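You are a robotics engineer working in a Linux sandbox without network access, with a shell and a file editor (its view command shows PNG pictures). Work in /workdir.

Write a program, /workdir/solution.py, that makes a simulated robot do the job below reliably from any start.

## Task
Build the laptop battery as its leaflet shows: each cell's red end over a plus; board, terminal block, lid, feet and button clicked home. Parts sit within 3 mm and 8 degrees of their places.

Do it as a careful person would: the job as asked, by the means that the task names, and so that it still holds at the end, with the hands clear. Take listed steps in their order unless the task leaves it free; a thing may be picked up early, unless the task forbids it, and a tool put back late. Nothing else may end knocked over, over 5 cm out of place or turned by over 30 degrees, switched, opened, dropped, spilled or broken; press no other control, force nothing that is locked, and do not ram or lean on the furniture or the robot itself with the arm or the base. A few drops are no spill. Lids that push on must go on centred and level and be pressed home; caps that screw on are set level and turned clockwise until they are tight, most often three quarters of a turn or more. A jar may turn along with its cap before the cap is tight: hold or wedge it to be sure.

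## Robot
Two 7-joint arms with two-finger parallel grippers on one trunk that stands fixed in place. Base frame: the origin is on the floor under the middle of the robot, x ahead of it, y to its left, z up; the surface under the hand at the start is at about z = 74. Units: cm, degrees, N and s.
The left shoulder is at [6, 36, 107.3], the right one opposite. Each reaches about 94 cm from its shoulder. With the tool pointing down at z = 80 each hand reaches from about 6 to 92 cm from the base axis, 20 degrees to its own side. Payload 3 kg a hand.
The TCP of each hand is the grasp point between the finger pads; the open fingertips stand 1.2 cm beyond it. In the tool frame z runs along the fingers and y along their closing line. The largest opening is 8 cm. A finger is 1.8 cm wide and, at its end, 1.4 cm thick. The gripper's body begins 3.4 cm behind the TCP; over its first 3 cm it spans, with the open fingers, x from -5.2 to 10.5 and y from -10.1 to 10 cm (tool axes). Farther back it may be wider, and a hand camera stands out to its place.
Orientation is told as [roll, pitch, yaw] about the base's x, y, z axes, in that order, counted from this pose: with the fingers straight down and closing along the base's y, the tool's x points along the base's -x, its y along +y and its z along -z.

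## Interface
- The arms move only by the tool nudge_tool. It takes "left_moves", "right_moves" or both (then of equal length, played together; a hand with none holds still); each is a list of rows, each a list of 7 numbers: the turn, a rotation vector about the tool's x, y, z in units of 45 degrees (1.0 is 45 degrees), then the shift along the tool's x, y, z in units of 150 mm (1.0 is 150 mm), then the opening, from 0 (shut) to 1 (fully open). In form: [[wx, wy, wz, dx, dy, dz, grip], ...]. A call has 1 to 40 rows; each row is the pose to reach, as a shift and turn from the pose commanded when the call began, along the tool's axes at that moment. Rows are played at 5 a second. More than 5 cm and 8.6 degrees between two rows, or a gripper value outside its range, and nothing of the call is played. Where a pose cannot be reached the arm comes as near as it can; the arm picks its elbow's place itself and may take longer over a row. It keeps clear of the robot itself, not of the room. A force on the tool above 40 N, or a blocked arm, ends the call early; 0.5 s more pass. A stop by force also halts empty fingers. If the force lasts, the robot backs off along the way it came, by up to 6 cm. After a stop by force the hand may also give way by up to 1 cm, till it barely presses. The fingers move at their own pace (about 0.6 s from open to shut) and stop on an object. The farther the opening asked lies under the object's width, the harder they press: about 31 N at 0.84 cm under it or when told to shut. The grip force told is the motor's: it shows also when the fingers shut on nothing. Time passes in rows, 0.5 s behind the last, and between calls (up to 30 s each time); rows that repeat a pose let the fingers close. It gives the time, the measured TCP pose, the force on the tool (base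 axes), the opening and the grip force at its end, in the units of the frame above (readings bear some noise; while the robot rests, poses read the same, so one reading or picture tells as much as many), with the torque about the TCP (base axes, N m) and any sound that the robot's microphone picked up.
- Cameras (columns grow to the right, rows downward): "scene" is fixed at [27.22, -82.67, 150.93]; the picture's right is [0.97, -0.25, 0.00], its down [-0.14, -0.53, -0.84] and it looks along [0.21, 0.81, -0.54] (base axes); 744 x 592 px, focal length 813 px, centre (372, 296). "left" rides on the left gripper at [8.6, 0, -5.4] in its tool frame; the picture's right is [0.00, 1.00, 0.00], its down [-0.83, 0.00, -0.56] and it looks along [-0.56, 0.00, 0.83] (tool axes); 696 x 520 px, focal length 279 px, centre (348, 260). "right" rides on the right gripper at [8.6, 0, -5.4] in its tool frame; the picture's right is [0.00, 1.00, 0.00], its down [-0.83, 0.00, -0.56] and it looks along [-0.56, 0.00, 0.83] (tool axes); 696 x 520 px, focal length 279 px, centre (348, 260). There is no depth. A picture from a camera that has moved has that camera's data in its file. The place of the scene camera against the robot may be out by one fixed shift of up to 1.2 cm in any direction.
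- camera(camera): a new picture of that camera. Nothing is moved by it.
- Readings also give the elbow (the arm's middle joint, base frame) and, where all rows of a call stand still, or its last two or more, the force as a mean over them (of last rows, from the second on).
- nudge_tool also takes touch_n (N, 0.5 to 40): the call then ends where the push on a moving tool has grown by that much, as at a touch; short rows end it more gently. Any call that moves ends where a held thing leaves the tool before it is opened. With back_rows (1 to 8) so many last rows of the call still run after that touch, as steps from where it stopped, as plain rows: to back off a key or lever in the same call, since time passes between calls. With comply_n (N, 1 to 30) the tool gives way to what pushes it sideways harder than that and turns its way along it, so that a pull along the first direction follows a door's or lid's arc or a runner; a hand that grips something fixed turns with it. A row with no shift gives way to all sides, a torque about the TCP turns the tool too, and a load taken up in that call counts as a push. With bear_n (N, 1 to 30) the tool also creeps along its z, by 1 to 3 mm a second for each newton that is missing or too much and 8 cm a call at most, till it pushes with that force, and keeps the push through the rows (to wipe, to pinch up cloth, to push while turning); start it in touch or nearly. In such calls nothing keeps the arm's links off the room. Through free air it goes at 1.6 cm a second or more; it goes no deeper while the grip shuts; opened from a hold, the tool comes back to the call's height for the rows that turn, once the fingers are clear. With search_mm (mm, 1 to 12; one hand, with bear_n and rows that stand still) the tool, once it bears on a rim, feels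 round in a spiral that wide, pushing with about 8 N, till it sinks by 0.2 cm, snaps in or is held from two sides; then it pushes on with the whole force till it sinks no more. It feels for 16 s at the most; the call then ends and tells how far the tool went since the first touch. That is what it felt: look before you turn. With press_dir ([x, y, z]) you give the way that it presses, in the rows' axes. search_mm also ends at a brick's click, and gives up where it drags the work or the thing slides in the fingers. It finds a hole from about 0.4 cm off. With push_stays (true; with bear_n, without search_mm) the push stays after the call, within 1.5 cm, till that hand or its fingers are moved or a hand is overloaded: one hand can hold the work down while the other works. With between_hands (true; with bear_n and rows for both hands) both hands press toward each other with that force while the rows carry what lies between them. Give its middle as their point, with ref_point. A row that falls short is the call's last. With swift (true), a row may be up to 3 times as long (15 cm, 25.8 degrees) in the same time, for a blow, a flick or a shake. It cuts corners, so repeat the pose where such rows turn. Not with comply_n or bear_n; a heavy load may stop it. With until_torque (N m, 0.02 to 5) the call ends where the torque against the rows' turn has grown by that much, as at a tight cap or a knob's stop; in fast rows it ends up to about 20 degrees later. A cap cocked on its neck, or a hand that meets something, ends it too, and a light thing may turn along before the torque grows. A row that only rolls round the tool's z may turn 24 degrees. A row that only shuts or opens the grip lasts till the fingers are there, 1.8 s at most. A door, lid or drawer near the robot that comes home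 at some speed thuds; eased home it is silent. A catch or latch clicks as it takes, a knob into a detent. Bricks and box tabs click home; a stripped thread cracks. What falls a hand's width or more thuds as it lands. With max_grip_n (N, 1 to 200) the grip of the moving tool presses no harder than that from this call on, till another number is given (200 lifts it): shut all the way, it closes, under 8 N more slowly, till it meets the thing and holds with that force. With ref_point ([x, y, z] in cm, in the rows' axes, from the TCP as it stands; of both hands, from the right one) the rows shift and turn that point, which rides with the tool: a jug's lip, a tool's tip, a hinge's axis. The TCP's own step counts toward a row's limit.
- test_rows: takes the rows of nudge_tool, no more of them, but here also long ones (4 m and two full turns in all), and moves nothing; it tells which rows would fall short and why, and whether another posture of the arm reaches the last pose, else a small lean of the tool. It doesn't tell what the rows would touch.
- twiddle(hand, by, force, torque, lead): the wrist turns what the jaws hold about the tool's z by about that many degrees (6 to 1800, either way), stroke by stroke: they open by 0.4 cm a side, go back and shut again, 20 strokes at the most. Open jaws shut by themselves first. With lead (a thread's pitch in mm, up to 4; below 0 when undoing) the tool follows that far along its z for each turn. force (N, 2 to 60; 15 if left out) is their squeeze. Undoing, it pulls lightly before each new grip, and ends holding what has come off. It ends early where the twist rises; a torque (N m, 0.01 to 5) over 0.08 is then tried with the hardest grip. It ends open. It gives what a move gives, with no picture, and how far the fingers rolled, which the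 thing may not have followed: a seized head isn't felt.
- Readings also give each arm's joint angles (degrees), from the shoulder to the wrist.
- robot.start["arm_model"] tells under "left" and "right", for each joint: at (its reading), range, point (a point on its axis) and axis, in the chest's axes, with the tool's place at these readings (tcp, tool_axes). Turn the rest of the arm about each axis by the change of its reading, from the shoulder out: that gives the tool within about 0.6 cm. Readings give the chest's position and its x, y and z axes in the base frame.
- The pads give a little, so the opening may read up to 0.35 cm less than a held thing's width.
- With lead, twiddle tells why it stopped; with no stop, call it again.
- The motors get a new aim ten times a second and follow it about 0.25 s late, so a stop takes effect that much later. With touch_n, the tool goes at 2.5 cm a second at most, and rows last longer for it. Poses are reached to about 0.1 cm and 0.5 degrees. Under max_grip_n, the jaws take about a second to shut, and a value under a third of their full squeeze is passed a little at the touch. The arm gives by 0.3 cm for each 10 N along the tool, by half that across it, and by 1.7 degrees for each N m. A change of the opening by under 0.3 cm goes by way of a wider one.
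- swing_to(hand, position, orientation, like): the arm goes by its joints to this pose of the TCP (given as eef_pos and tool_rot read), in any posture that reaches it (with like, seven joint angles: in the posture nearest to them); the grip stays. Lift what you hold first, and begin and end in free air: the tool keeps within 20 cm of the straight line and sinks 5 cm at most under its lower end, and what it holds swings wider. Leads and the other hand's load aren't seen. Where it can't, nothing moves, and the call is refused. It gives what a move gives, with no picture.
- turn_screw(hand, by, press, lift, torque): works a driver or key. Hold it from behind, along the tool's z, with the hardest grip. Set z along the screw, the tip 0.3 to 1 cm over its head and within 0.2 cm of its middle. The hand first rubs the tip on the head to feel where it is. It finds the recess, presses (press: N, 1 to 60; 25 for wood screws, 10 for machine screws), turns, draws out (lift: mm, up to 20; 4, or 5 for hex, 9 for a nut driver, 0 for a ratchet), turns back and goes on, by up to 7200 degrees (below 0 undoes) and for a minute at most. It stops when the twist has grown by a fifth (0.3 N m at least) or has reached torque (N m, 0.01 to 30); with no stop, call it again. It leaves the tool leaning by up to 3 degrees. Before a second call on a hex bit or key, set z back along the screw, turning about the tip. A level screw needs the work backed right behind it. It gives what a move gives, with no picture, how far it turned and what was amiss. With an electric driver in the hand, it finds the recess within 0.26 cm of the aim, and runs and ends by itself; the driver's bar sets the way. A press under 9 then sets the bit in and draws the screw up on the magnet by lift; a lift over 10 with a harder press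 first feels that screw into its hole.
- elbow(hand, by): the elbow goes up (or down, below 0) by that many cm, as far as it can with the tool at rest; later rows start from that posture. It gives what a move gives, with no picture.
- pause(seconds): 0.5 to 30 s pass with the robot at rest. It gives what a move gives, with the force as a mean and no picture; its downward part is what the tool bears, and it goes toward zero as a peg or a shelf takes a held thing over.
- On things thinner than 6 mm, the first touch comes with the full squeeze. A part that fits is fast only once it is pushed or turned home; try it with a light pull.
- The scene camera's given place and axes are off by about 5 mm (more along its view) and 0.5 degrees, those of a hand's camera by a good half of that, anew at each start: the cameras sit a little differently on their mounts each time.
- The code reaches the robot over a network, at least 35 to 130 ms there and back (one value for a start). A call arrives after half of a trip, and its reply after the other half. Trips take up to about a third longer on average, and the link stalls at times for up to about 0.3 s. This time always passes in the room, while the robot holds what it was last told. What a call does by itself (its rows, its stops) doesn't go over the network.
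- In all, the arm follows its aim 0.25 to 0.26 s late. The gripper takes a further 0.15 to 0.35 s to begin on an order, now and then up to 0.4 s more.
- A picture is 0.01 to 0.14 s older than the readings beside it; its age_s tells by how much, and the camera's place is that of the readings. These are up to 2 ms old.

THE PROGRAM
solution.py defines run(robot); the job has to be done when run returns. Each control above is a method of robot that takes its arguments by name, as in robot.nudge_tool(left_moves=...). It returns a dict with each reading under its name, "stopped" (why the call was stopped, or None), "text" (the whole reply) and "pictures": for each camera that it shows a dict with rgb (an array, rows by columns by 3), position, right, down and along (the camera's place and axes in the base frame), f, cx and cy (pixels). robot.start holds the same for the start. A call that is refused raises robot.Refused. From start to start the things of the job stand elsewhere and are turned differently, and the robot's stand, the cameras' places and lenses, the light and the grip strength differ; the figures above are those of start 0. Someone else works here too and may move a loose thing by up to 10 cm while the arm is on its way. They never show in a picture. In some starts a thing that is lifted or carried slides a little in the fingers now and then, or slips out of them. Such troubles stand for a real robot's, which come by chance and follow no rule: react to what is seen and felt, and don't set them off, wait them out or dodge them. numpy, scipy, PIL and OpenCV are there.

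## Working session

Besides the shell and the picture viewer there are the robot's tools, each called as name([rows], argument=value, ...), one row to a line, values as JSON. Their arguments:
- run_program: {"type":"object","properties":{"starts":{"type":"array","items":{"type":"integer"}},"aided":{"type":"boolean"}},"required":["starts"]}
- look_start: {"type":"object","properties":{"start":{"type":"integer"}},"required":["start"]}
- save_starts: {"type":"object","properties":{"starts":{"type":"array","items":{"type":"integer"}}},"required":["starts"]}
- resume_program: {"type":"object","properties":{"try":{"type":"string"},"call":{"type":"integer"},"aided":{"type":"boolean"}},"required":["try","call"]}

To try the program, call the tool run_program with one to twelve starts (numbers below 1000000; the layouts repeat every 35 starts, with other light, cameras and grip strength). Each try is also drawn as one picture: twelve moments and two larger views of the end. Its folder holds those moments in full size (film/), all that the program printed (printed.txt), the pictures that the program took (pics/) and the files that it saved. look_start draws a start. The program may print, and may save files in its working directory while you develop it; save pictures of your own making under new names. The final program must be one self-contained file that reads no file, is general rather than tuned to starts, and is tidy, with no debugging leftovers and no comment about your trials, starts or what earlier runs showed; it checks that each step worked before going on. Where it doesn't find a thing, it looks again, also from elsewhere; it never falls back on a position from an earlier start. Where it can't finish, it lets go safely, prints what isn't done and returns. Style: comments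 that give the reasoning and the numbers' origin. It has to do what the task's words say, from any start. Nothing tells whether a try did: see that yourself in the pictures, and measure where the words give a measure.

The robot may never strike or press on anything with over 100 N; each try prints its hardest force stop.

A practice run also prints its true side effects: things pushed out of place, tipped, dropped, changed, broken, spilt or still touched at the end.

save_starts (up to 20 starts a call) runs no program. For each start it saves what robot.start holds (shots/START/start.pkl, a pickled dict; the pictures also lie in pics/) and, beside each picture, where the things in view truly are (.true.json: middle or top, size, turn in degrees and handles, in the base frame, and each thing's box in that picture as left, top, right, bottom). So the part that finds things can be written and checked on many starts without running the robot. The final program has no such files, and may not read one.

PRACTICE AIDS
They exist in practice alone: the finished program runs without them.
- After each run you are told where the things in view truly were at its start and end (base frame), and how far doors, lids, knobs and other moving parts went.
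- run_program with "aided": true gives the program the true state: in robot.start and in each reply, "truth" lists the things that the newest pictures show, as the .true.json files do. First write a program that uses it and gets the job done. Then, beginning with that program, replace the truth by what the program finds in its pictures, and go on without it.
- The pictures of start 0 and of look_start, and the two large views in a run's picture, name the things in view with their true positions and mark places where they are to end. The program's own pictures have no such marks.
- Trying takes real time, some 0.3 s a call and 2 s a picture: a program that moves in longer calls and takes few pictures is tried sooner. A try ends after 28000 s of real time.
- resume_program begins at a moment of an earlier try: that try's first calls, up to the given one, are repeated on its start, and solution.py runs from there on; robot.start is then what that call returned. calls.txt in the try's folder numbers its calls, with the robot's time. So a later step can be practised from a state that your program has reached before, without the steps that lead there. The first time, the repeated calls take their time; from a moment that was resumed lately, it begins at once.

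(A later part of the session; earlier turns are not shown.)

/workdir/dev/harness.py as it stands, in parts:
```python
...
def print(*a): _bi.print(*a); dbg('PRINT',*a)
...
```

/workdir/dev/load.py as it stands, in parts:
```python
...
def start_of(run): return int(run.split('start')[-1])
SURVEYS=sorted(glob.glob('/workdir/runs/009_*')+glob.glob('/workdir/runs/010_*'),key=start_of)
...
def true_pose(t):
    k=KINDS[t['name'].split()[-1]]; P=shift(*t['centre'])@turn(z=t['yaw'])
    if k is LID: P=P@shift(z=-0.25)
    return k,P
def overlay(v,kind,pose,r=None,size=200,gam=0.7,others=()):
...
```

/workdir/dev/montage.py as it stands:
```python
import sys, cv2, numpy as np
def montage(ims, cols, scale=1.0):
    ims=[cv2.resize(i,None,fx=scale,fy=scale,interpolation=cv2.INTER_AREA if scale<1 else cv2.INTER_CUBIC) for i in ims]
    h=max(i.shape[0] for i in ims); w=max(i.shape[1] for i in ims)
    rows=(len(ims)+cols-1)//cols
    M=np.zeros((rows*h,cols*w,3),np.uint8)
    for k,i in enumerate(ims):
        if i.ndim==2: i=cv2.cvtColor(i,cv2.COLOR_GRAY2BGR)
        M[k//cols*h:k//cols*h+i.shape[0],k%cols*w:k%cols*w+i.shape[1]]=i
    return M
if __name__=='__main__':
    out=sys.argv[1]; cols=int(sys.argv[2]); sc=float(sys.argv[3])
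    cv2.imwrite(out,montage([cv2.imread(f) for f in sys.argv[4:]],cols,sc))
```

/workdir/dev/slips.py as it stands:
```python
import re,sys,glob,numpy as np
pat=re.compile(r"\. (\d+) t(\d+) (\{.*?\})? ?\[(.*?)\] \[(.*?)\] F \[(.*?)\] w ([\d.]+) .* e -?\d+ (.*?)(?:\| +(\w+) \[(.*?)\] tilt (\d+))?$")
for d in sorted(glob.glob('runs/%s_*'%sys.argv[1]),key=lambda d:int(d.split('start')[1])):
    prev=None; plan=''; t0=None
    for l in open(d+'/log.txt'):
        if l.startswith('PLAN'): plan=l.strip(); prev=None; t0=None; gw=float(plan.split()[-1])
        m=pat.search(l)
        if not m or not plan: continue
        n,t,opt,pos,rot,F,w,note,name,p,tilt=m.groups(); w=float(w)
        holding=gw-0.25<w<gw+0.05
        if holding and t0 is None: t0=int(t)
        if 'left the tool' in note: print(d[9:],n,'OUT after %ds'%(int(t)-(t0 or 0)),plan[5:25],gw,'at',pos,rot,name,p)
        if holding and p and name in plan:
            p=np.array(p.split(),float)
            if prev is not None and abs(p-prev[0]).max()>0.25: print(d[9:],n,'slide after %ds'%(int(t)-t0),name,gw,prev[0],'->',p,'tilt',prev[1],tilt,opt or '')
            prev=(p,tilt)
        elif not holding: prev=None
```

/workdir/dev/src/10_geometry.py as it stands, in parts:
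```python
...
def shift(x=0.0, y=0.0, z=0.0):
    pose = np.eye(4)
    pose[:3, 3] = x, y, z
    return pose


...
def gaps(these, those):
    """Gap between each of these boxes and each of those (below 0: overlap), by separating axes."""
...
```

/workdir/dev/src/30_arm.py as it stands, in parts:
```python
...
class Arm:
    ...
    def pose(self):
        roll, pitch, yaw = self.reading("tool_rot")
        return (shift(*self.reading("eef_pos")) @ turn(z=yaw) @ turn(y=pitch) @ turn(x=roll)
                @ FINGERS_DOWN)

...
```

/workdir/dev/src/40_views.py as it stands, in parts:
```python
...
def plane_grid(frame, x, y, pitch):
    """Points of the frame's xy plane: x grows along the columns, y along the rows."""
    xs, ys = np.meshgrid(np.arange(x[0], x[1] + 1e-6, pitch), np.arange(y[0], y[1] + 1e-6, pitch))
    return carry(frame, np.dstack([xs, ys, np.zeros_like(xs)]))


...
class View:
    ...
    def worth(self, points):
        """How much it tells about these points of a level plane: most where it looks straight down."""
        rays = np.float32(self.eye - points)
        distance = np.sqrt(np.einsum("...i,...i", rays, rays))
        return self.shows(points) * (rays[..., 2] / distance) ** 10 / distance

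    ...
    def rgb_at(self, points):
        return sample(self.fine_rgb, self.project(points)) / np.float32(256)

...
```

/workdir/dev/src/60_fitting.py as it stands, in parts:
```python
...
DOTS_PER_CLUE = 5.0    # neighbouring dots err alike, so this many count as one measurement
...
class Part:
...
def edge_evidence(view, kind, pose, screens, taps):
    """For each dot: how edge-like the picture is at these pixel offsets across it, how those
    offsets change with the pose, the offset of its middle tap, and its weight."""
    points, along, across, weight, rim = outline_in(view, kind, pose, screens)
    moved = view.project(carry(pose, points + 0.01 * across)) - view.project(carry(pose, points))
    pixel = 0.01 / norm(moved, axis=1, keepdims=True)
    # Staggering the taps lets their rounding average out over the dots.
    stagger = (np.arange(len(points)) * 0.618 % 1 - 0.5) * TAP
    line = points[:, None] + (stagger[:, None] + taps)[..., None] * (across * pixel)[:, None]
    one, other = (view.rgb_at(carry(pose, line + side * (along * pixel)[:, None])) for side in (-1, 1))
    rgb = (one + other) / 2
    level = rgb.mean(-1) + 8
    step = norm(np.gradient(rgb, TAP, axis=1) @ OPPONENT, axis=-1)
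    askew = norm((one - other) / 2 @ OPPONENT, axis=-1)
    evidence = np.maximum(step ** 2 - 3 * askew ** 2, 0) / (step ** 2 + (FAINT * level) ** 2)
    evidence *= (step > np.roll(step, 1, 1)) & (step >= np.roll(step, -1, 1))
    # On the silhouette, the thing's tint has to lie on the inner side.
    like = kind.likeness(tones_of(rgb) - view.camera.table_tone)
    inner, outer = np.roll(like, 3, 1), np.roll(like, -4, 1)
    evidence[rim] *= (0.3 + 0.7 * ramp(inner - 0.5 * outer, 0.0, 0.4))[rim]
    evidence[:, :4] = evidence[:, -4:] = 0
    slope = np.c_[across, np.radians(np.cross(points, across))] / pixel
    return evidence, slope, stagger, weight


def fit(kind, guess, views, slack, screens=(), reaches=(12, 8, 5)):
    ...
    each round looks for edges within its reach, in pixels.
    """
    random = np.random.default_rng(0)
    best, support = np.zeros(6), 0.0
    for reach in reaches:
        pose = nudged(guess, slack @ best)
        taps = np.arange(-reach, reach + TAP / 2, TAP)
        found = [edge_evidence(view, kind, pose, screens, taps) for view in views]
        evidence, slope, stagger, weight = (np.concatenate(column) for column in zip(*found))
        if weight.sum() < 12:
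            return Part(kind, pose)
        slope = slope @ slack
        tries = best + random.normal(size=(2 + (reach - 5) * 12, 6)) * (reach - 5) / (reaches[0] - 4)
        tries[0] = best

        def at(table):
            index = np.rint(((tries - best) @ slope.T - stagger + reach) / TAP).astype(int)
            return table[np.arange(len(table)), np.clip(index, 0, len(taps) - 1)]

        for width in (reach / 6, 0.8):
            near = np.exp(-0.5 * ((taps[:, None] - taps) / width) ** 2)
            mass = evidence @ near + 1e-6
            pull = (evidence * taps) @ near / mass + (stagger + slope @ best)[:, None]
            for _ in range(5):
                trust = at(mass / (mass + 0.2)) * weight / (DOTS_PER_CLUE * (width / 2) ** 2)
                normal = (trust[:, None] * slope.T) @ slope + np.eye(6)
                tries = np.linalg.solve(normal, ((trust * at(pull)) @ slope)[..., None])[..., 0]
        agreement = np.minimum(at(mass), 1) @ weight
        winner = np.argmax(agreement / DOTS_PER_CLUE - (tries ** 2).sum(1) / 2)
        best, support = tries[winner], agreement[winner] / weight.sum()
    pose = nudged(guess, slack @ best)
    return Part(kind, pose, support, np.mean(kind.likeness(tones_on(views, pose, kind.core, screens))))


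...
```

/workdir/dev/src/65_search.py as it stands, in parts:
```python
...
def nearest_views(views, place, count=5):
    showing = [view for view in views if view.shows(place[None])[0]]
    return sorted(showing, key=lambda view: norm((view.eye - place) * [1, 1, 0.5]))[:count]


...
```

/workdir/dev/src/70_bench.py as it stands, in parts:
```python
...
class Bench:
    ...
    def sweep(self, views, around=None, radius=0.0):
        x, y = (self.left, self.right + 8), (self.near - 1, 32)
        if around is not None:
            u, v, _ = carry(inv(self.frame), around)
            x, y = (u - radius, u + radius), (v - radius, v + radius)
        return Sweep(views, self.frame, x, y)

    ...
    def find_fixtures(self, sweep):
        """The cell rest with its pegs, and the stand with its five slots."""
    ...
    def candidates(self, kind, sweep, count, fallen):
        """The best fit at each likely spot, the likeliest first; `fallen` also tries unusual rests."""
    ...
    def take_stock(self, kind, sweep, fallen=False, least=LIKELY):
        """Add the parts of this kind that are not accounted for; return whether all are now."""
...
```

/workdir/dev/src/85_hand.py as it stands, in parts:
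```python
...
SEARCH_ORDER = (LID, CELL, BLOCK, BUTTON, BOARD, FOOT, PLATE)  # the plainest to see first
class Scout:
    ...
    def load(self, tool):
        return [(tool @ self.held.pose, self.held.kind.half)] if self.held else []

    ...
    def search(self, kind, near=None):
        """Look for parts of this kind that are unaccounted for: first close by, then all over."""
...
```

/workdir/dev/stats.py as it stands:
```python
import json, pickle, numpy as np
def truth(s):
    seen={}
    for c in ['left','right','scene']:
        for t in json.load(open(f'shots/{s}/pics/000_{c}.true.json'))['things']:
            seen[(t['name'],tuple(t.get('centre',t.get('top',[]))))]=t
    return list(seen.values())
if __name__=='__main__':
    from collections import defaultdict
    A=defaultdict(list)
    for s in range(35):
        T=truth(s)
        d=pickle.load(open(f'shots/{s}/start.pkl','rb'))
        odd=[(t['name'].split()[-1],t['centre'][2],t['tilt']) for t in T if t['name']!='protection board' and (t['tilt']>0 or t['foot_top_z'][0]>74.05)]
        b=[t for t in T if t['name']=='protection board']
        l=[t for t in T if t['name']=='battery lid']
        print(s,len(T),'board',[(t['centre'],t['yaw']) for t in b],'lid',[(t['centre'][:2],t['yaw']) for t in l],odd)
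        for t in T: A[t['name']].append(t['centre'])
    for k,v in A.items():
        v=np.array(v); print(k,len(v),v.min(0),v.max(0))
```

View /workdir/out/a.png

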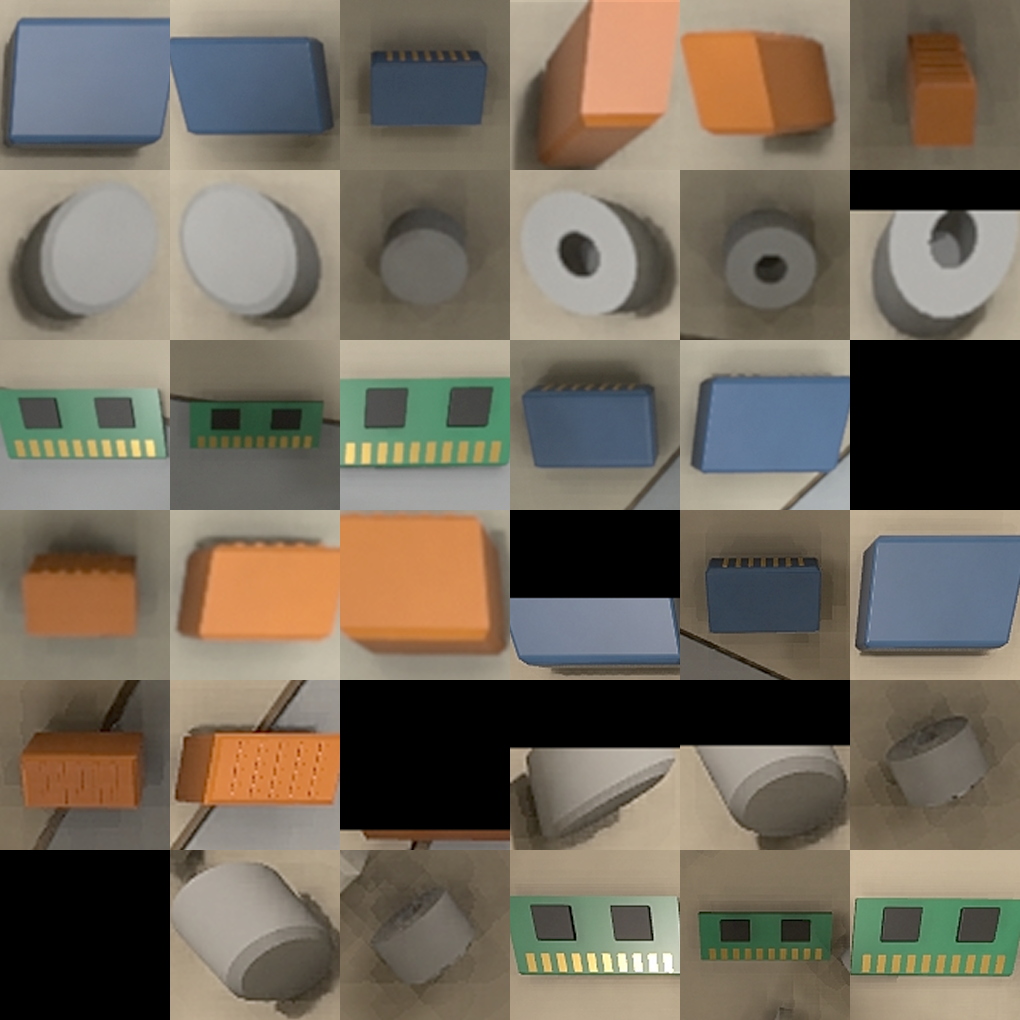

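```bash
cd /workdir && python dev/slips.py 013 2>&1 | cut -c1-200 | head -50; grep '^  \. ' runs/014_start2/log.txt | tail -5 | cut -c1-260; ls runs/014_start2 runs/014_start2/film
```

```text
start1 319 OUT after 6s lid True 2.78 [73.83 2.62 at 63.93, 15.08, 82.91 0.2, 0.2, -72.3 None None
start5 121 OUT after 5s cell True 0.3 [38.67 1.8 at 57.46, 26.45, 80.7 0.2, -0.2, 76.2 None None
start5 135 slide after 4s cell 1.8 [ 0.1 -0.   0.9] -> [0.1 0.  1.3] tilt 0 0 
start5 250 OUT after 8s cell False 17.03 [ 5 1.8 at 45.08, 20.23, 80.86 -16.5, 15.6, -72.0 None None
start5 346 OUT after 4s lid True 2.25 [73.52 2.62 at 58.63, 15.47, 81.45 -0.1, 0.2, -0.2 None None
start5 359 OUT after 2s lid True 2.01 [65.25 2.62 at 65.26, 18.57, 79.69 -0.3, 10.2, 1.3 None None
start5 398 OUT after 1s lid True 2.0 [65.75  2.62 at 65.71, 18.31, 79.5 -0.1, 10.2, -0.4 None None
start6 226 slide after 6s cell 6.5 [-0.  -0.   0.7] -> [ 0.1 -0.1  1. ] tilt 0 20 
start6 386 OUT after 1s lid True 2.25 [74.01 2.62 at 74.01, 20.09, 78.85 -0.3, 0.3, 0.3 None None
start9 120 OUT after 4s cell True 0.25 [65.4 1.8 at 65.45, 30.23, 80.77 0.0, 0.1, 88.3 None None
start9 210 OUT after 2s cell False 11.67 [ 6 6.5 at 61.69, 38.96, 80.59 -0.6, 0.1, -87.6 None None
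start17 49 OUT after 4s contact plate True 0 0.48 at 48.55, 47.66, 80.88 -0.5, -0.3, 0.4 None None
  . 82 t116  [44.17, -16.83, 80.47] [0.0, 11.9, -159.9] F [1.1, -0.1, -0.1] w 2.98 q [46, 40, 11, 104, -31, 38, -82] e 16   
  . 83 t120  [41.26, 2.48, 80.48] [-22.2, -11.1, -29.5] F [0.8, 0.6, 0.2] w 2.98 q [-5, 28, 46, 145, 33, 2, -29] e 32   
  . 84 t124  [39.13, 18.72, 80.54] [-0.1, 50.0, 74.8] F [-0.4, 0.4, 0.7] w 2.98 q [-42, 24, 51, 152, 60, 36, 25] e 43   
  . 85 pic 28
  . 86 t126  [38.9, 18.73, 78.01] [-0.2, 50.0, 74.7] F [0.5, 0.4, 0.1] w 2.98 q [-40, 30, 48, 151, 60, 32, 23] e 44 in row 4 (left hand): the arm was blocked; the commanded pose is now the measured one {'the left forearm leant on something, up to 14 N': ''} 
runs/014_start2:
cal.npz
calls.txt
film
film.png
log.txt
pics
printed.txt
solution.py
views.jsonl

runs/014_start2/film:
00_0s.png
01_13s.png
02_27s.png
03_33s.png
04_45s.png
05_63s.png
06_74s.png
07_85s.png
08_97s.png
09_102s.png
10_114s.png
11_126s.png
```

```bash
cd /workdir && python -c "
import cv2
im=cv2.imread('runs/014_start2/film/11_126s.png'); print(im.shape); cv2.imwrite('out/a.png',cv2.resize(im,None,fx=700/im.shape[1],fy=700/im.shape[1]))"; python - <<'E'
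import numpy as np
print(np.load('/workdir/runs/014_start2/cal.npz')['tray'].round(2))
import pickle
s=pickle.load(open('/workdir/shots/2/start.pkl','rb'))
m=s['arm_model']['left']
for k,v in m.items(): print(k,np.round(v,2).tolist() if not isinstance(v,str) else v)
print([k for k in s['arm_model']])
E
```

```text
(400, 640, 3)
[[-0.    1.    0.   58.71]
 [-1.   -0.    0.   15.55]
 [ 0.    0.    1.   74.05]
 [ 0.    0.    0.    1.  ]]
at [-8.66, -4.34, 0.59, 137.03, 0.06, 47.31, -8.12]
range [[-164.0, 164.0], [-99.0, 99.0], [-164.0, 164.0], [6.0, 174.0], [-164.0, 164.0], [-33.0, 179.0], [-209.0, 119.0]]
point [[6.0, 36.0, 0.0], [6.0, 36.0, 0.0], [3.63, 35.64, 31.51], [11.78, 36.79, 32.13], [45.26, 41.55, 12.16], [45.26, 41.55, 12.16], [53.97, 42.8, 1.46]]
axis [[0.0, 0.0, -1.0], [-0.15, 0.99, 0.0], [0.07, 0.01, -1.0], [-0.14, 0.99, 0.0], [-0.73, -0.1, 0.68], [-0.14, 0.99, 0.0], [-0.0, 0.0, 1.0]]Traceback (most recent call last):
  File "<stdin>", line 6, in <module>
    return _wrapfunc(a, 'round', decimals=decimals, out=out)
    return _wrapit(obj, method, *args, **kwds)
    result = getattr(arr, method)(*args, **kwds)
numpy._core._exceptions._UFuncOutputCastingError: Cannot cast ufunc 'multiply' output from dtype('float64') to dtype('bool') with casting rule 'same_kind'
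```

View /workdir/out/a.png

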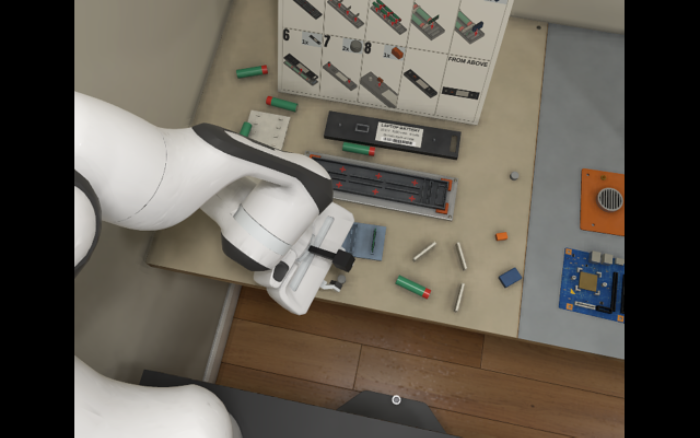

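```bash
cd /workdir && cat > dev/t_elbow.py <<'E'
import re,glob,pickle,numpy as np,sys
from scipy.spatial.transform import Rotation as R
s=pickle.load(open('/workdir/shots/2/start.pkl','rb')); m=s['arm_model']['left']
def fk(q):
    P=np.array(m['point']+[m['tcp']],float); A=np.array(m['axis'],float); A/=np.linalg.norm(A,axis=1)[:,None]
    for i in range(7):
        r=R.from_rotvec(A[i]*np.radians(q[i]-m['at'][i]))
        P[i+1:]=r.apply(P[i+1:]-P[i])+P[i]; 
        if i<6: A[i+1:]=r.apply(A[i+1:])
    return P+[0,0,107.3],A
for run in sorted(sum((glob.glob(f'/workdir/runs/{r}_*') for r in sys.argv[1:]),[])):
    try: wall=np.load(run+'/cal.npz')['tray'][1,3]+40
    except Exception: continue
    rows=[]
    for l in open(run+'/log.txt'):
        k=re.search(r'^  \. (\d+) .* q (\[[^]]*\]) e',l)
        if k:
            q=eval(k[2]); P,A=fk(q); d=P[4]-P[0]; d[2]=0; d/=np.linalg.norm(d)
            rows.append((wall-P[3,1],np.cross(d,P[3]-P[0])[2],wall-P[4,1],int(k[1]),q[6],'leant' in l))
    if len(rows)<60: continue
    rows=np.array(rows); i=rows[:,0].argmin(); j=rows[:,2].argmin()
    print(run[-12:],'wall %.0f'%wall,'elbow gap %.1f aside %.1f call %d'%(rows[i,0],rows[i,1],rows[i,3]),'| aside %.1f..%.1f step %.1f'%(rows[:,1].min(),rows[:,1].max(),np.diff(rows[:,1]).max()),'| wrist gap %.1f call %d'%(rows[j,2],rows[j,3]), rows[rows[:,5]>0].round(1).tolist())
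E
OMP_NUM_THREADS=1 python dev/t_elbow.py 010 011 012 013 014; grep -l leant runs/*/log.txt
```

```text
s/011_start0 wall 61 elbow gap 16.4 aside 2.7 call 129 | aside -8.3..10.5 step 6.1 | wrist gap 10.4 call 227 []
s/012_start4 wall 56 elbow gap 11.5 aside 6.2 call 333 | aside -8.5..6.2 step 5.9 | wrist gap 12.2 call 184 [[11.5, 6.2, 16.1, 333.0, -77.0, 1.0], [11.5, 6.2, 16.1, 334.0, -77.0, 1.0], [11.6, 6.0, 16.0, 335.0, -77.0, 1.0], [13.1, 4.7, 16.1, 336.0, -73.0, 1.0]]
s/013_start1 wall 56 elbow gap 16.6 aside 5.0 call 168 | aside -19.3..10.6 step 9.8 | wrist gap 11.9 call 150 []
/013_start11 wall 61 elbow gap 18.0 aside 0.5 call 200 | aside -7.6..7.6 step 5.9 | wrist gap 8.2 call 156 []
/013_start12 wall 61 elbow gap 21.2 aside -0.8 call 37 | aside -26.0..12.6 step 19.8 | wrist gap 11.4 call 277 []
/013_start13 wall 56 elbow gap 16.1 aside 3.8 call 41 | aside -13.6..8.3 step 10.8 | wrist gap 13.6 call 41 []
/013_start17 wall 76 elbow gap 27.8 aside 2.1 call 75 | aside -5.4..8.3 step 5.5 | wrist gap 16.1 call 75 []
s/013_start2 wall 56 elbow gap 14.8 aside 0.2 call 260 | aside -5.8..10.0 step 5.6 | wrist gap 10.2 call 262 []
/013_start25 wall 56 elbow gap 13.7 aside 11.8 call 96 | aside -14.2..12.0 step 13.9 | wrist gap 12.4 call 81 []
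s/013_start3 wall 56 elbow gap 17.6 aside -1.2 call 79 | aside -8.7..6.9 step 8.4 | wrist gap 10.9 call 271 []
s/013_start5 wall 56 elbow gap 18.0 aside -0.6 call 37 | aside -15.4..5.1 step 11.5 | wrist gap 9.4 call 169 []
s/013_start6 wall 56 elbow gap 17.1 aside -0.5 call 303 | aside -12.0..11.2 step 8.3 | wrist gap 10.3 call 174 []
s/013_start7 wall 56 elbow gap 17.6 aside -0.2 call 37 | aside -15.7..4.8 step 10.7 | wrist gap 13.8 call 95 []
s/013_start9 wall 61 elbow gap 14.0 aside 5.9 call 239 | aside -17.6..6.0 step 12.2 | wrist gap 14.1 call 180 []
s/014_start0 wall 61 elbow gap 19.8 aside 18.9 call 153 | aside -18.4..18.9 step 14.4 | wrist gap 15.1 call 41 []
/014_start11 wall 61 elbow gap 20.7 aside -0.3 call 39 | aside -27.4..11.3 step 24.1 | wrist gap 14.8 call 41 []
runs/012_start4/log.txt
runs/014_start2/log.txt
```

```bash
cd /workdir && cat > dev/t_elbow2.py <<'E'
import sys; sys.argv=sys.argv[:1]
exec(open('dev/t_elbow.py').read())
D=[]
for run in sorted(glob.glob('/workdir/runs/01[34]_*')):
    last=None
    for l in open(run+'/log.txt'):
        k=re.search(r'^  \. (\d+) .*?(\[[^]]*\]) (\[[^]]*\]) F .* q (\[[^]]*\]) e',l)
        if k:
            q=eval(k[4]); P,A=fk(q); d=P[4]-P[0]; d[2]=0; d/=np.linalg.norm(d); pos=np.array(eval(k[2])); rot=eval(k[3])
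            b=np.degrees(np.arctan2(pos[1]-36,pos[0]-6)); tw=(rot[2]-b+45+180)%360-180-45
            cur=np.array([np.cross(d,P[3]-P[0])[2],tw,b,P[3,1],np.hypot(rot[0],rot[1]),q[5],q[1],np.hypot(pos[1]-36,pos[0]-6)])
            if last is not None and "'by'" not in l: D.append(np.r_[cur-last,cur,int(run.split('start')[1]),int(k[1])])
            last=cur
D=np.array(D); np.set_printoptions(suppress=True,linewidth=200)
big=D[np.abs(D[:,1])>30]
c=np.linalg.lstsq(big[:,[1,2]],big[:,0],rcond=None)[0]; print(c,np.std(big[:,0]),np.std(big[:,0]-big[:,[1,2]]@c))
print('d_aside d_twist d_bearing d_ey d_lean d_q6 d_q2 d_reach| aside twist bearing ey lean q6 q2 reach')
print(D[np.argsort(-D[:,0])[:12]].round(0))
print(D[np.argsort(-(D[:,11])*(D[:,3]>1))[:12]].round(0))
E
OMP_NUM_THREADS=1 python dev/t_elbow2.py
```

```text
[-0.03588351 -0.08265685] 4.678508092245719 3.1026054445332876
d_aside d_twist d_bearing d_ey d_lean d_q6 d_q2 d_reach| aside twist bearing ey lean q6 q2 reach
[[  24.   -8.    8.   21.  -63.   27.  -37.    9.   -3.   57.  -17.   25.   12.   50.   42.   64.   11.  121.]
 [  20.  -10.   10.   12.  -40.   37.  -33.    7.   -6.   53.  -28.   20.   12.   48.   30.   56.   12.  131.]
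 [  14.   -2.    0.   15.   45.    8.   29.   -0.   19.  -39.  -42.   41.   75.   22.   56.   64.    0.  153.]
 [  14.  -99.  -26.    8.  -17.    4.   -8.    2.    2.  -17.   -9.   36.    8.   29.   28.   57.   25.   87.]
 [  12.   -9.   10.   18.  -30.   20.  -21.    7.   -5.   61.   16.   34.    0.   28.   17.   48.    9.  263.]
 [  11. -106.  -27.    6.   -3.   11.  -20.   -5.   -4.   -2.  -10.   28.   22.   44.   19.   41.    5.  249.]
 [  11.  -99.  -34.    3.   -4.   -6.  -23.   -9.   -3.    0.  -19.   28.    7.   26.   15.   42.   13.  195.]
 [  11. -102.  -30.    3.   -6.   40.  -11.    2.   -3.  -51.  -14.   28.   20.   36.   17.   44.    7.   99.]
 [  11.   33.  -24.    9.  -19.  -51.  -18.   10.    2.  -32.  -48.   23.   30.   12.   21.   60.    0.  172.]
 [  10.  -10.   11.   10.  -18.   17.   -6.    6.   -4.   73.  -32.   19.   12.   43.   37.   61.    0.   97.]
 [  10.   35.   -8.   16.  -20.  -70.  -22.    0.    7.  -32.  -28.   34.   30.    5.   26.   61.   11.  135.]
 [  10.  -99.  -30.    4.   -1.   21.  -15.   -2.   -4.  -16.  -10.   28.   24.   36.   14.   37.    1.  202.]]
[[  -1.  -14.   14.    5.    0.    5.    7.    5.    2.  -23.   23.   48.   12.   69.   39.   67.   17.   75.]
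 [   1.    0.   -0.    2.    1.    0.    6.    0.    6. -180.    7.   46.    1.   17.   23.   42.    9.  238.]
 [  -1.  -15.   15.    6.    0.    4.    9.    5.   -1.  -23.   23.   45.   12.   68.   39.   68.   17.   37.]
 [   2.    0.   -0.    2.    0.   -4.    6.   -0.   12.  102.  -28.   45.   50.   32.   30.   37.    2.   86.]
 [   3. -103.   13.    8.  -12.  -11.    8.    1.    5. -180.    7.   44.    0.   17.   17.   42.    9.  236.]
 [   2.  -48.    4.    5.   -3.    1.    2.   -0.    5.  -90.    3.   44.    0.   30.   31.   56.    9.  202.]
 [   1.   -7.   12.    7.  -12.  -13.   11.    2.    5.  -85.    1.   43.    0.   30.   31.   56.    9.  218.]
 [  -0.   88.   16.   11.   25.   34.   -4.  -11.   10.  102.  -28.   43.   50.   36.   24.   37.    2.   84.]
 [   2.    3.   -3.    3.    0.   13.   25.   16.    3.   -8.    8.   43.   12.   64.   32.   63.   17.   73.]
 [   6. -141.   19.   17.    9.   15.   29.   20.    2.  -39.    6.   42.   10.   49.   65.   80.    9.  180.]
 [   0.  -78.   45.   13.   -0.   -3.   -1.   -2.    2.  -15.   15.   42.    1.   17.   15.   44.   17.   49.]
 [  -2.    9.   51.   10.   -0.    2.    2.    3.    1.  -16.   16.   42.    0.   18.   14.   44.   17.   87.]]
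```

```bash
cd /workdir && cp -r dev/src dev/src_013 && python - <<'E'
import re
def sub(f,a,b):
    s=open(f).read(); assert s.count(a)==1,(f,a,s.count(a)); open(f,'w').write(s.replace(a,b))
f='dev/src/60_fitting.py'
sub(f,'''    """For each dot: how edge-like the picture is at these pixel offsets across it, how those
    offsets change with the pose, the offset of its middle tap, and its weight."""''','''    """For each dot: how edge-like the picture is at these pixel offsets across it, how those
    offsets change with the pose, its middle tap's offset, its weight, and if it runs lengthwise."""''')
sub(f,'''    return evidence, slope, stagger, weight
''','''    return evidence, slope, stagger, weight, abs(along[:, np.argmax(kind.size)]) > 0.7


def balanced(shown, weight, lengthwise):
    """The share of the edges shown; a thing slid along itself must not score by its long ones."""
    overall = shown @ weight / weight.sum()
    return np.sqrt(np.prod([(shown[group] @ weight[group] + 2 * overall) / (weight[group].sum() + 2)
                            for group in (lengthwise, ~lengthwise)]))
''')
sub(f,'''        evidence, slope, stagger, weight = (np.concatenate(column) for column in zip(*found))''','''        evidence, slope, stagger, weight, lengthwise = (np.concatenate(column) for column in zip(*found))''')
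sub(f,'''        agreement = np.minimum(at(mass), 1) @ weight
        winner = np.argmax(agreement / DOTS_PER_CLUE - (tries ** 2).sum(1) / 2)
        best, support = tries[winner], agreement[winner] / weight.sum()''','''        shown = np.minimum(at(mass), 1)
        winner = np.argmax(shown @ weight / DOTS_PER_CLUE - (tries ** 2).sum(1) / 2)
        best, support = tries[winner], balanced(shown[winner], weight, lengthwise)''')
E
cat dev/t_guess.py; (OMP_NUM_THREADS=1 python dev/t_guess.py 0 > out/g0.txt & OMP_NUM_THREADS=1 python dev/t_guess.py 1 > out/g1.txt; wait); cat out/g0.txt out/g1.txt | cut -c1-220
```

```text
exec(open('dev/load.py').read())
ims=[]
for run in SURVEYS[int(sys.argv[1])::2]:
    tray,V=load(run); s=start_of(run); T=[(*true_pose(t),t) for t in truth(s)]
    line='%2d'%s; t0=time.time()
    try: B=Bench(V[:7],tray)
    except Setback as e: print(s,e); B=Bench(V,tray)
    line+=' %.1f %.1f %.1f'%(B.left,B.right,B.near)
    S=B.sweep(V); B.find_fixtures(S); line+=' fx%d'%len(B.trivets)
    for k in (LID,CELL,BLOCK,BUTTON,BOARD,FOOT,PLATE):
        mine=[(P,t) for kk,P,t in T if kk is k]
        B.take_stock(k,S); G=[p for p in B.loose if p.kind is k]
        line+=' |'+k.name.split()[-1]
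        for P,t in mine:
            hit=[i for i,g in enumerate(G) if norm(g.place-place_of(P))<0.25]
            line+=' %.2f'%(G[hit[0]].score) if hit else ' MISS'
            if not hit and G:
                g=min(G,key=lambda g:norm(g.place-place_of(P))); print(s,t,carry(inv(tray),place_of(P)).round(1),g.place.round(2),g.score)
                ims+=[overlay(v,k,g.pose,others=[P]) for v in nearest_views(V,g.place,4)]
    print(line.replace(' 0.',' .'),round(time.time()-t0),flush=True)
if ims: cv2.imwrite('out/%s.png'%'ab'[int(sys.argv[1])],montage(ims[:40],8))
 0 -40.5 30.1 -24.0 fx2 |lid .84 |cell .74 .69 .73 .72 .72 .69 |block .58 |button .67 |board .70 |foot .76 .66 |plate .56 .55 .52 .49 7
2 an edge of the table is not in view
 2 -40.1 30.1 -24.4 fx2 |lid .82 |cell .71 .63 .63 .67 .71 .71 |block .61 |button .62 |board .59 |foot .67 .68 |plate .45 .43 .48 .42 13
5 an edge of the table is not in view
 5 -40.3 30.0 -24.4 fx2 |lid .84 |cell .74 .75 .77 .76 .74 .79 |block .72 |button .73 |board .75 |foot .77 .77 |plate .61 .60 .64 .58 7
 9 -40.5 30.0 -24.0 fx2 |lid .78 |cell .73 .68 .67 .62 .62 .68 |block .49 |button .62 |board .60 |foot .74 .60 |plate .52 .48 .46 .43 13
12 -40.6 30.0 -23.9 fx2 |lid .82 |cell .67 .76 .70 .71 .67 .67 |block .64 |button .66 |board .72 |foot .68 .75 |plate .51 .58 .59 .56 7
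21 -40.4 30.1 -24.1 fx2 |lid .85 |cell .70 .77 .78 .74 .72 .75 |block .70 |button .71 |board .71 |foot .72 .73 |plate .57 .59 .57 .59 8
31 -40.4 30.1 -23.9 fx2 |lid .85 |cell .76 .74 .70 .74 .71 .74 |block .74 |button .73 |board .70 |foot .72 .70 |plate .45 .49 .54 .58 12
1 an edge of the table is not in view
 1 -40.3 30.1 -24.4 fx2 |lid .83 |cell .73 .72 .72 .75 .71 .74 |block .69 |button .68 |board .71 |foot .72 .76 |plate .59 .51 .64 .50 7
 3 -40.4 30.1 -24.3 fx2 |lid .82 |cell .69 .79 .73 .77 .74 .73 |block .67 |button .65 |board .66 |foot .74 .71 |plate .59 .56 .68 .55 7
8 an edge of the table is not in view
 8 -40.1 30.0 -24.0 fx2 |lid .70 |cell .60 .63 .67 .55 .65 .70 |block .55 |button .59 |board .58 |foot .55 .56 |plate .48 .51 .47 .48 12
10 -40.4 30.0 -23.9 fx2 |lid .84 |cell .74 .69 .74 .75 .74 .69 |block .73 |button .65 |board .68 |foot .66 .71 |plate .49 .52 .66 .49 7
17 an edge of the table is not in view
17 -40.4 30.0 -24.0 fx2 |lid .82 |cell .67 .70 .70 .66 .72 .70 |block .56 |button .61 |board .71 |foot .71 .69 |plate .60 .57 .57 .50 7
25 -40.3 30.1 -24.1 fx2 |lid .84 |cell .76 .73 .76 .77 .77 .74 |block .69 |button .64 |board .70 |foot .70 .71 |plate .56 .52 .63 .57 6
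```

```bash
cd /workdir && cat > dev/t_false.py <<'E'
exec(open('dev/load.py').read())
ims=[]
for run in SURVEYS[int(sys.argv[1])::2][:5]:
    tray,V=load(run); s=start_of(run); T=[(*true_pose(t),t) for t in truth(s)]
    line='%2d'%s; B=Bench(V,tray)
    S=B.sweep(V); B.find_fixtures(S)
    for k in SEARCH_ORDER: B.take_stock(k,S)
    t0=time.time()
    for k in SEARCH_ORDER:
        C=list(itertools.islice(B.candidates(k,S,1,True),12))
        taken=[B.table]+[p.solid for p in B.loose]
        F=[c for c in C if gaps([c.kernel],taken).min()>0]
        W=[c for c in C if any(p.kind is k and norm(p.place-c.place)<1.5 and (norm(p.place-c.place)>.25 or abs(c.pose[2,2])<0.9) for p in B.loose)]
        line+=' |%s'%k.name.split()[-1]
        if F:
            f=max(F,key=lambda c:c.score); line+=' %.2f'%f.score
            if f.score>.36: ims+=[overlay(v,k,f.pose,size=120) for v in nearest_views(V,f.place,2)]
        line+=''.join(' W%.2f'%w.score for w in W)
    print(line.replace(' 0.',' .'),round(time.time()-t0),len(S.charts),flush=True)
if ims: cv2.imwrite('out/%s.png'%'ab'[int(sys.argv[1])],montage(ims[:32],8))
E
(OMP_NUM_THREADS=1 python dev/t_false.py 0 > out/g0.txt & OMP_NUM_THREADS=1 python dev/t_false.py 1 > out/g1.txt; wait); cat out/g0.txt out/g1.txt | cut -c1-220
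```

```text
 0 |lid .36 |cell |block .15 |button .44 |board .01 |foot .26 |plate .30 21 20
 2 |lid .31 |cell .21 W0.54 |block .32 |button .37 |board .13 |foot .38 |plate .30 23 20
 5 |lid .40 |cell W0.11 |block .38 |button .60 |board .00 |foot .23 |plate .34 24 20
 9 |lid .32 |cell W0.48 |block .29 |button .35 |board .00 |foot .18 |plate .23 26 20
12 |lid .34 |cell .06 W0.46 |block .37 |button .50 |board .01 |foot .27 |plate .37 W0.58 27 20
 1 |lid .37 |cell .06 |block .35 |button .54 |board .01 |foot .30 |plate .36 21 20
 3 |lid .34 |cell W0.56 |block .32 |button .45 |board .01 |foot .34 |plate .35 21 20
 8 |lid .26 |cell .03 |block .17 |button .18 |board .08 |foot .26 |plate .22 W0.48 23 20
10 |lid .35 |cell .21 |block .25 |button .34 |board .24 |foot .32 |plate .33 33 20
17 |lid .35 |cell |block .35 |button .49 |board .00 |foot .28 |plate .33 W0.60 26 20
```

View /workdir/out/a.png

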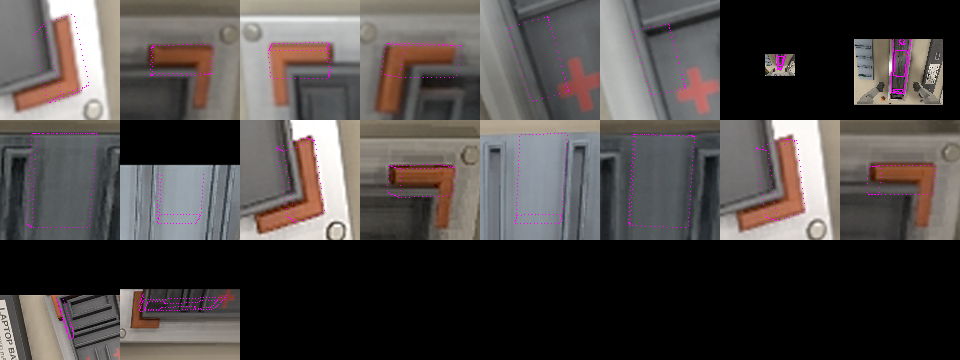

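```bash
cd /workdir && cat > dev/t_tray.py <<'E'
exec(open('dev/load.py').read())
tray,V=load('runs/010_start5',range(1,6))
g=plane_grid(tray@shift(z=1.7),(-16.5,16.5),(-5,5),0.03)[::-1]
w=np.array([v.worth(g)**3 for v in V]); im=sum(v.rgb_at(g)*x[...,None] for v,x in zip(V,w))/(w.sum(0)[...,None]+1e-30)
cv2.imwrite('out/b.png',(255*(im[...,::-1]/255)**0.6).astype(np.uint8))
E
OMP_NUM_THREADS=1 python dev/t_tray.py
```

```text
(no output)
```

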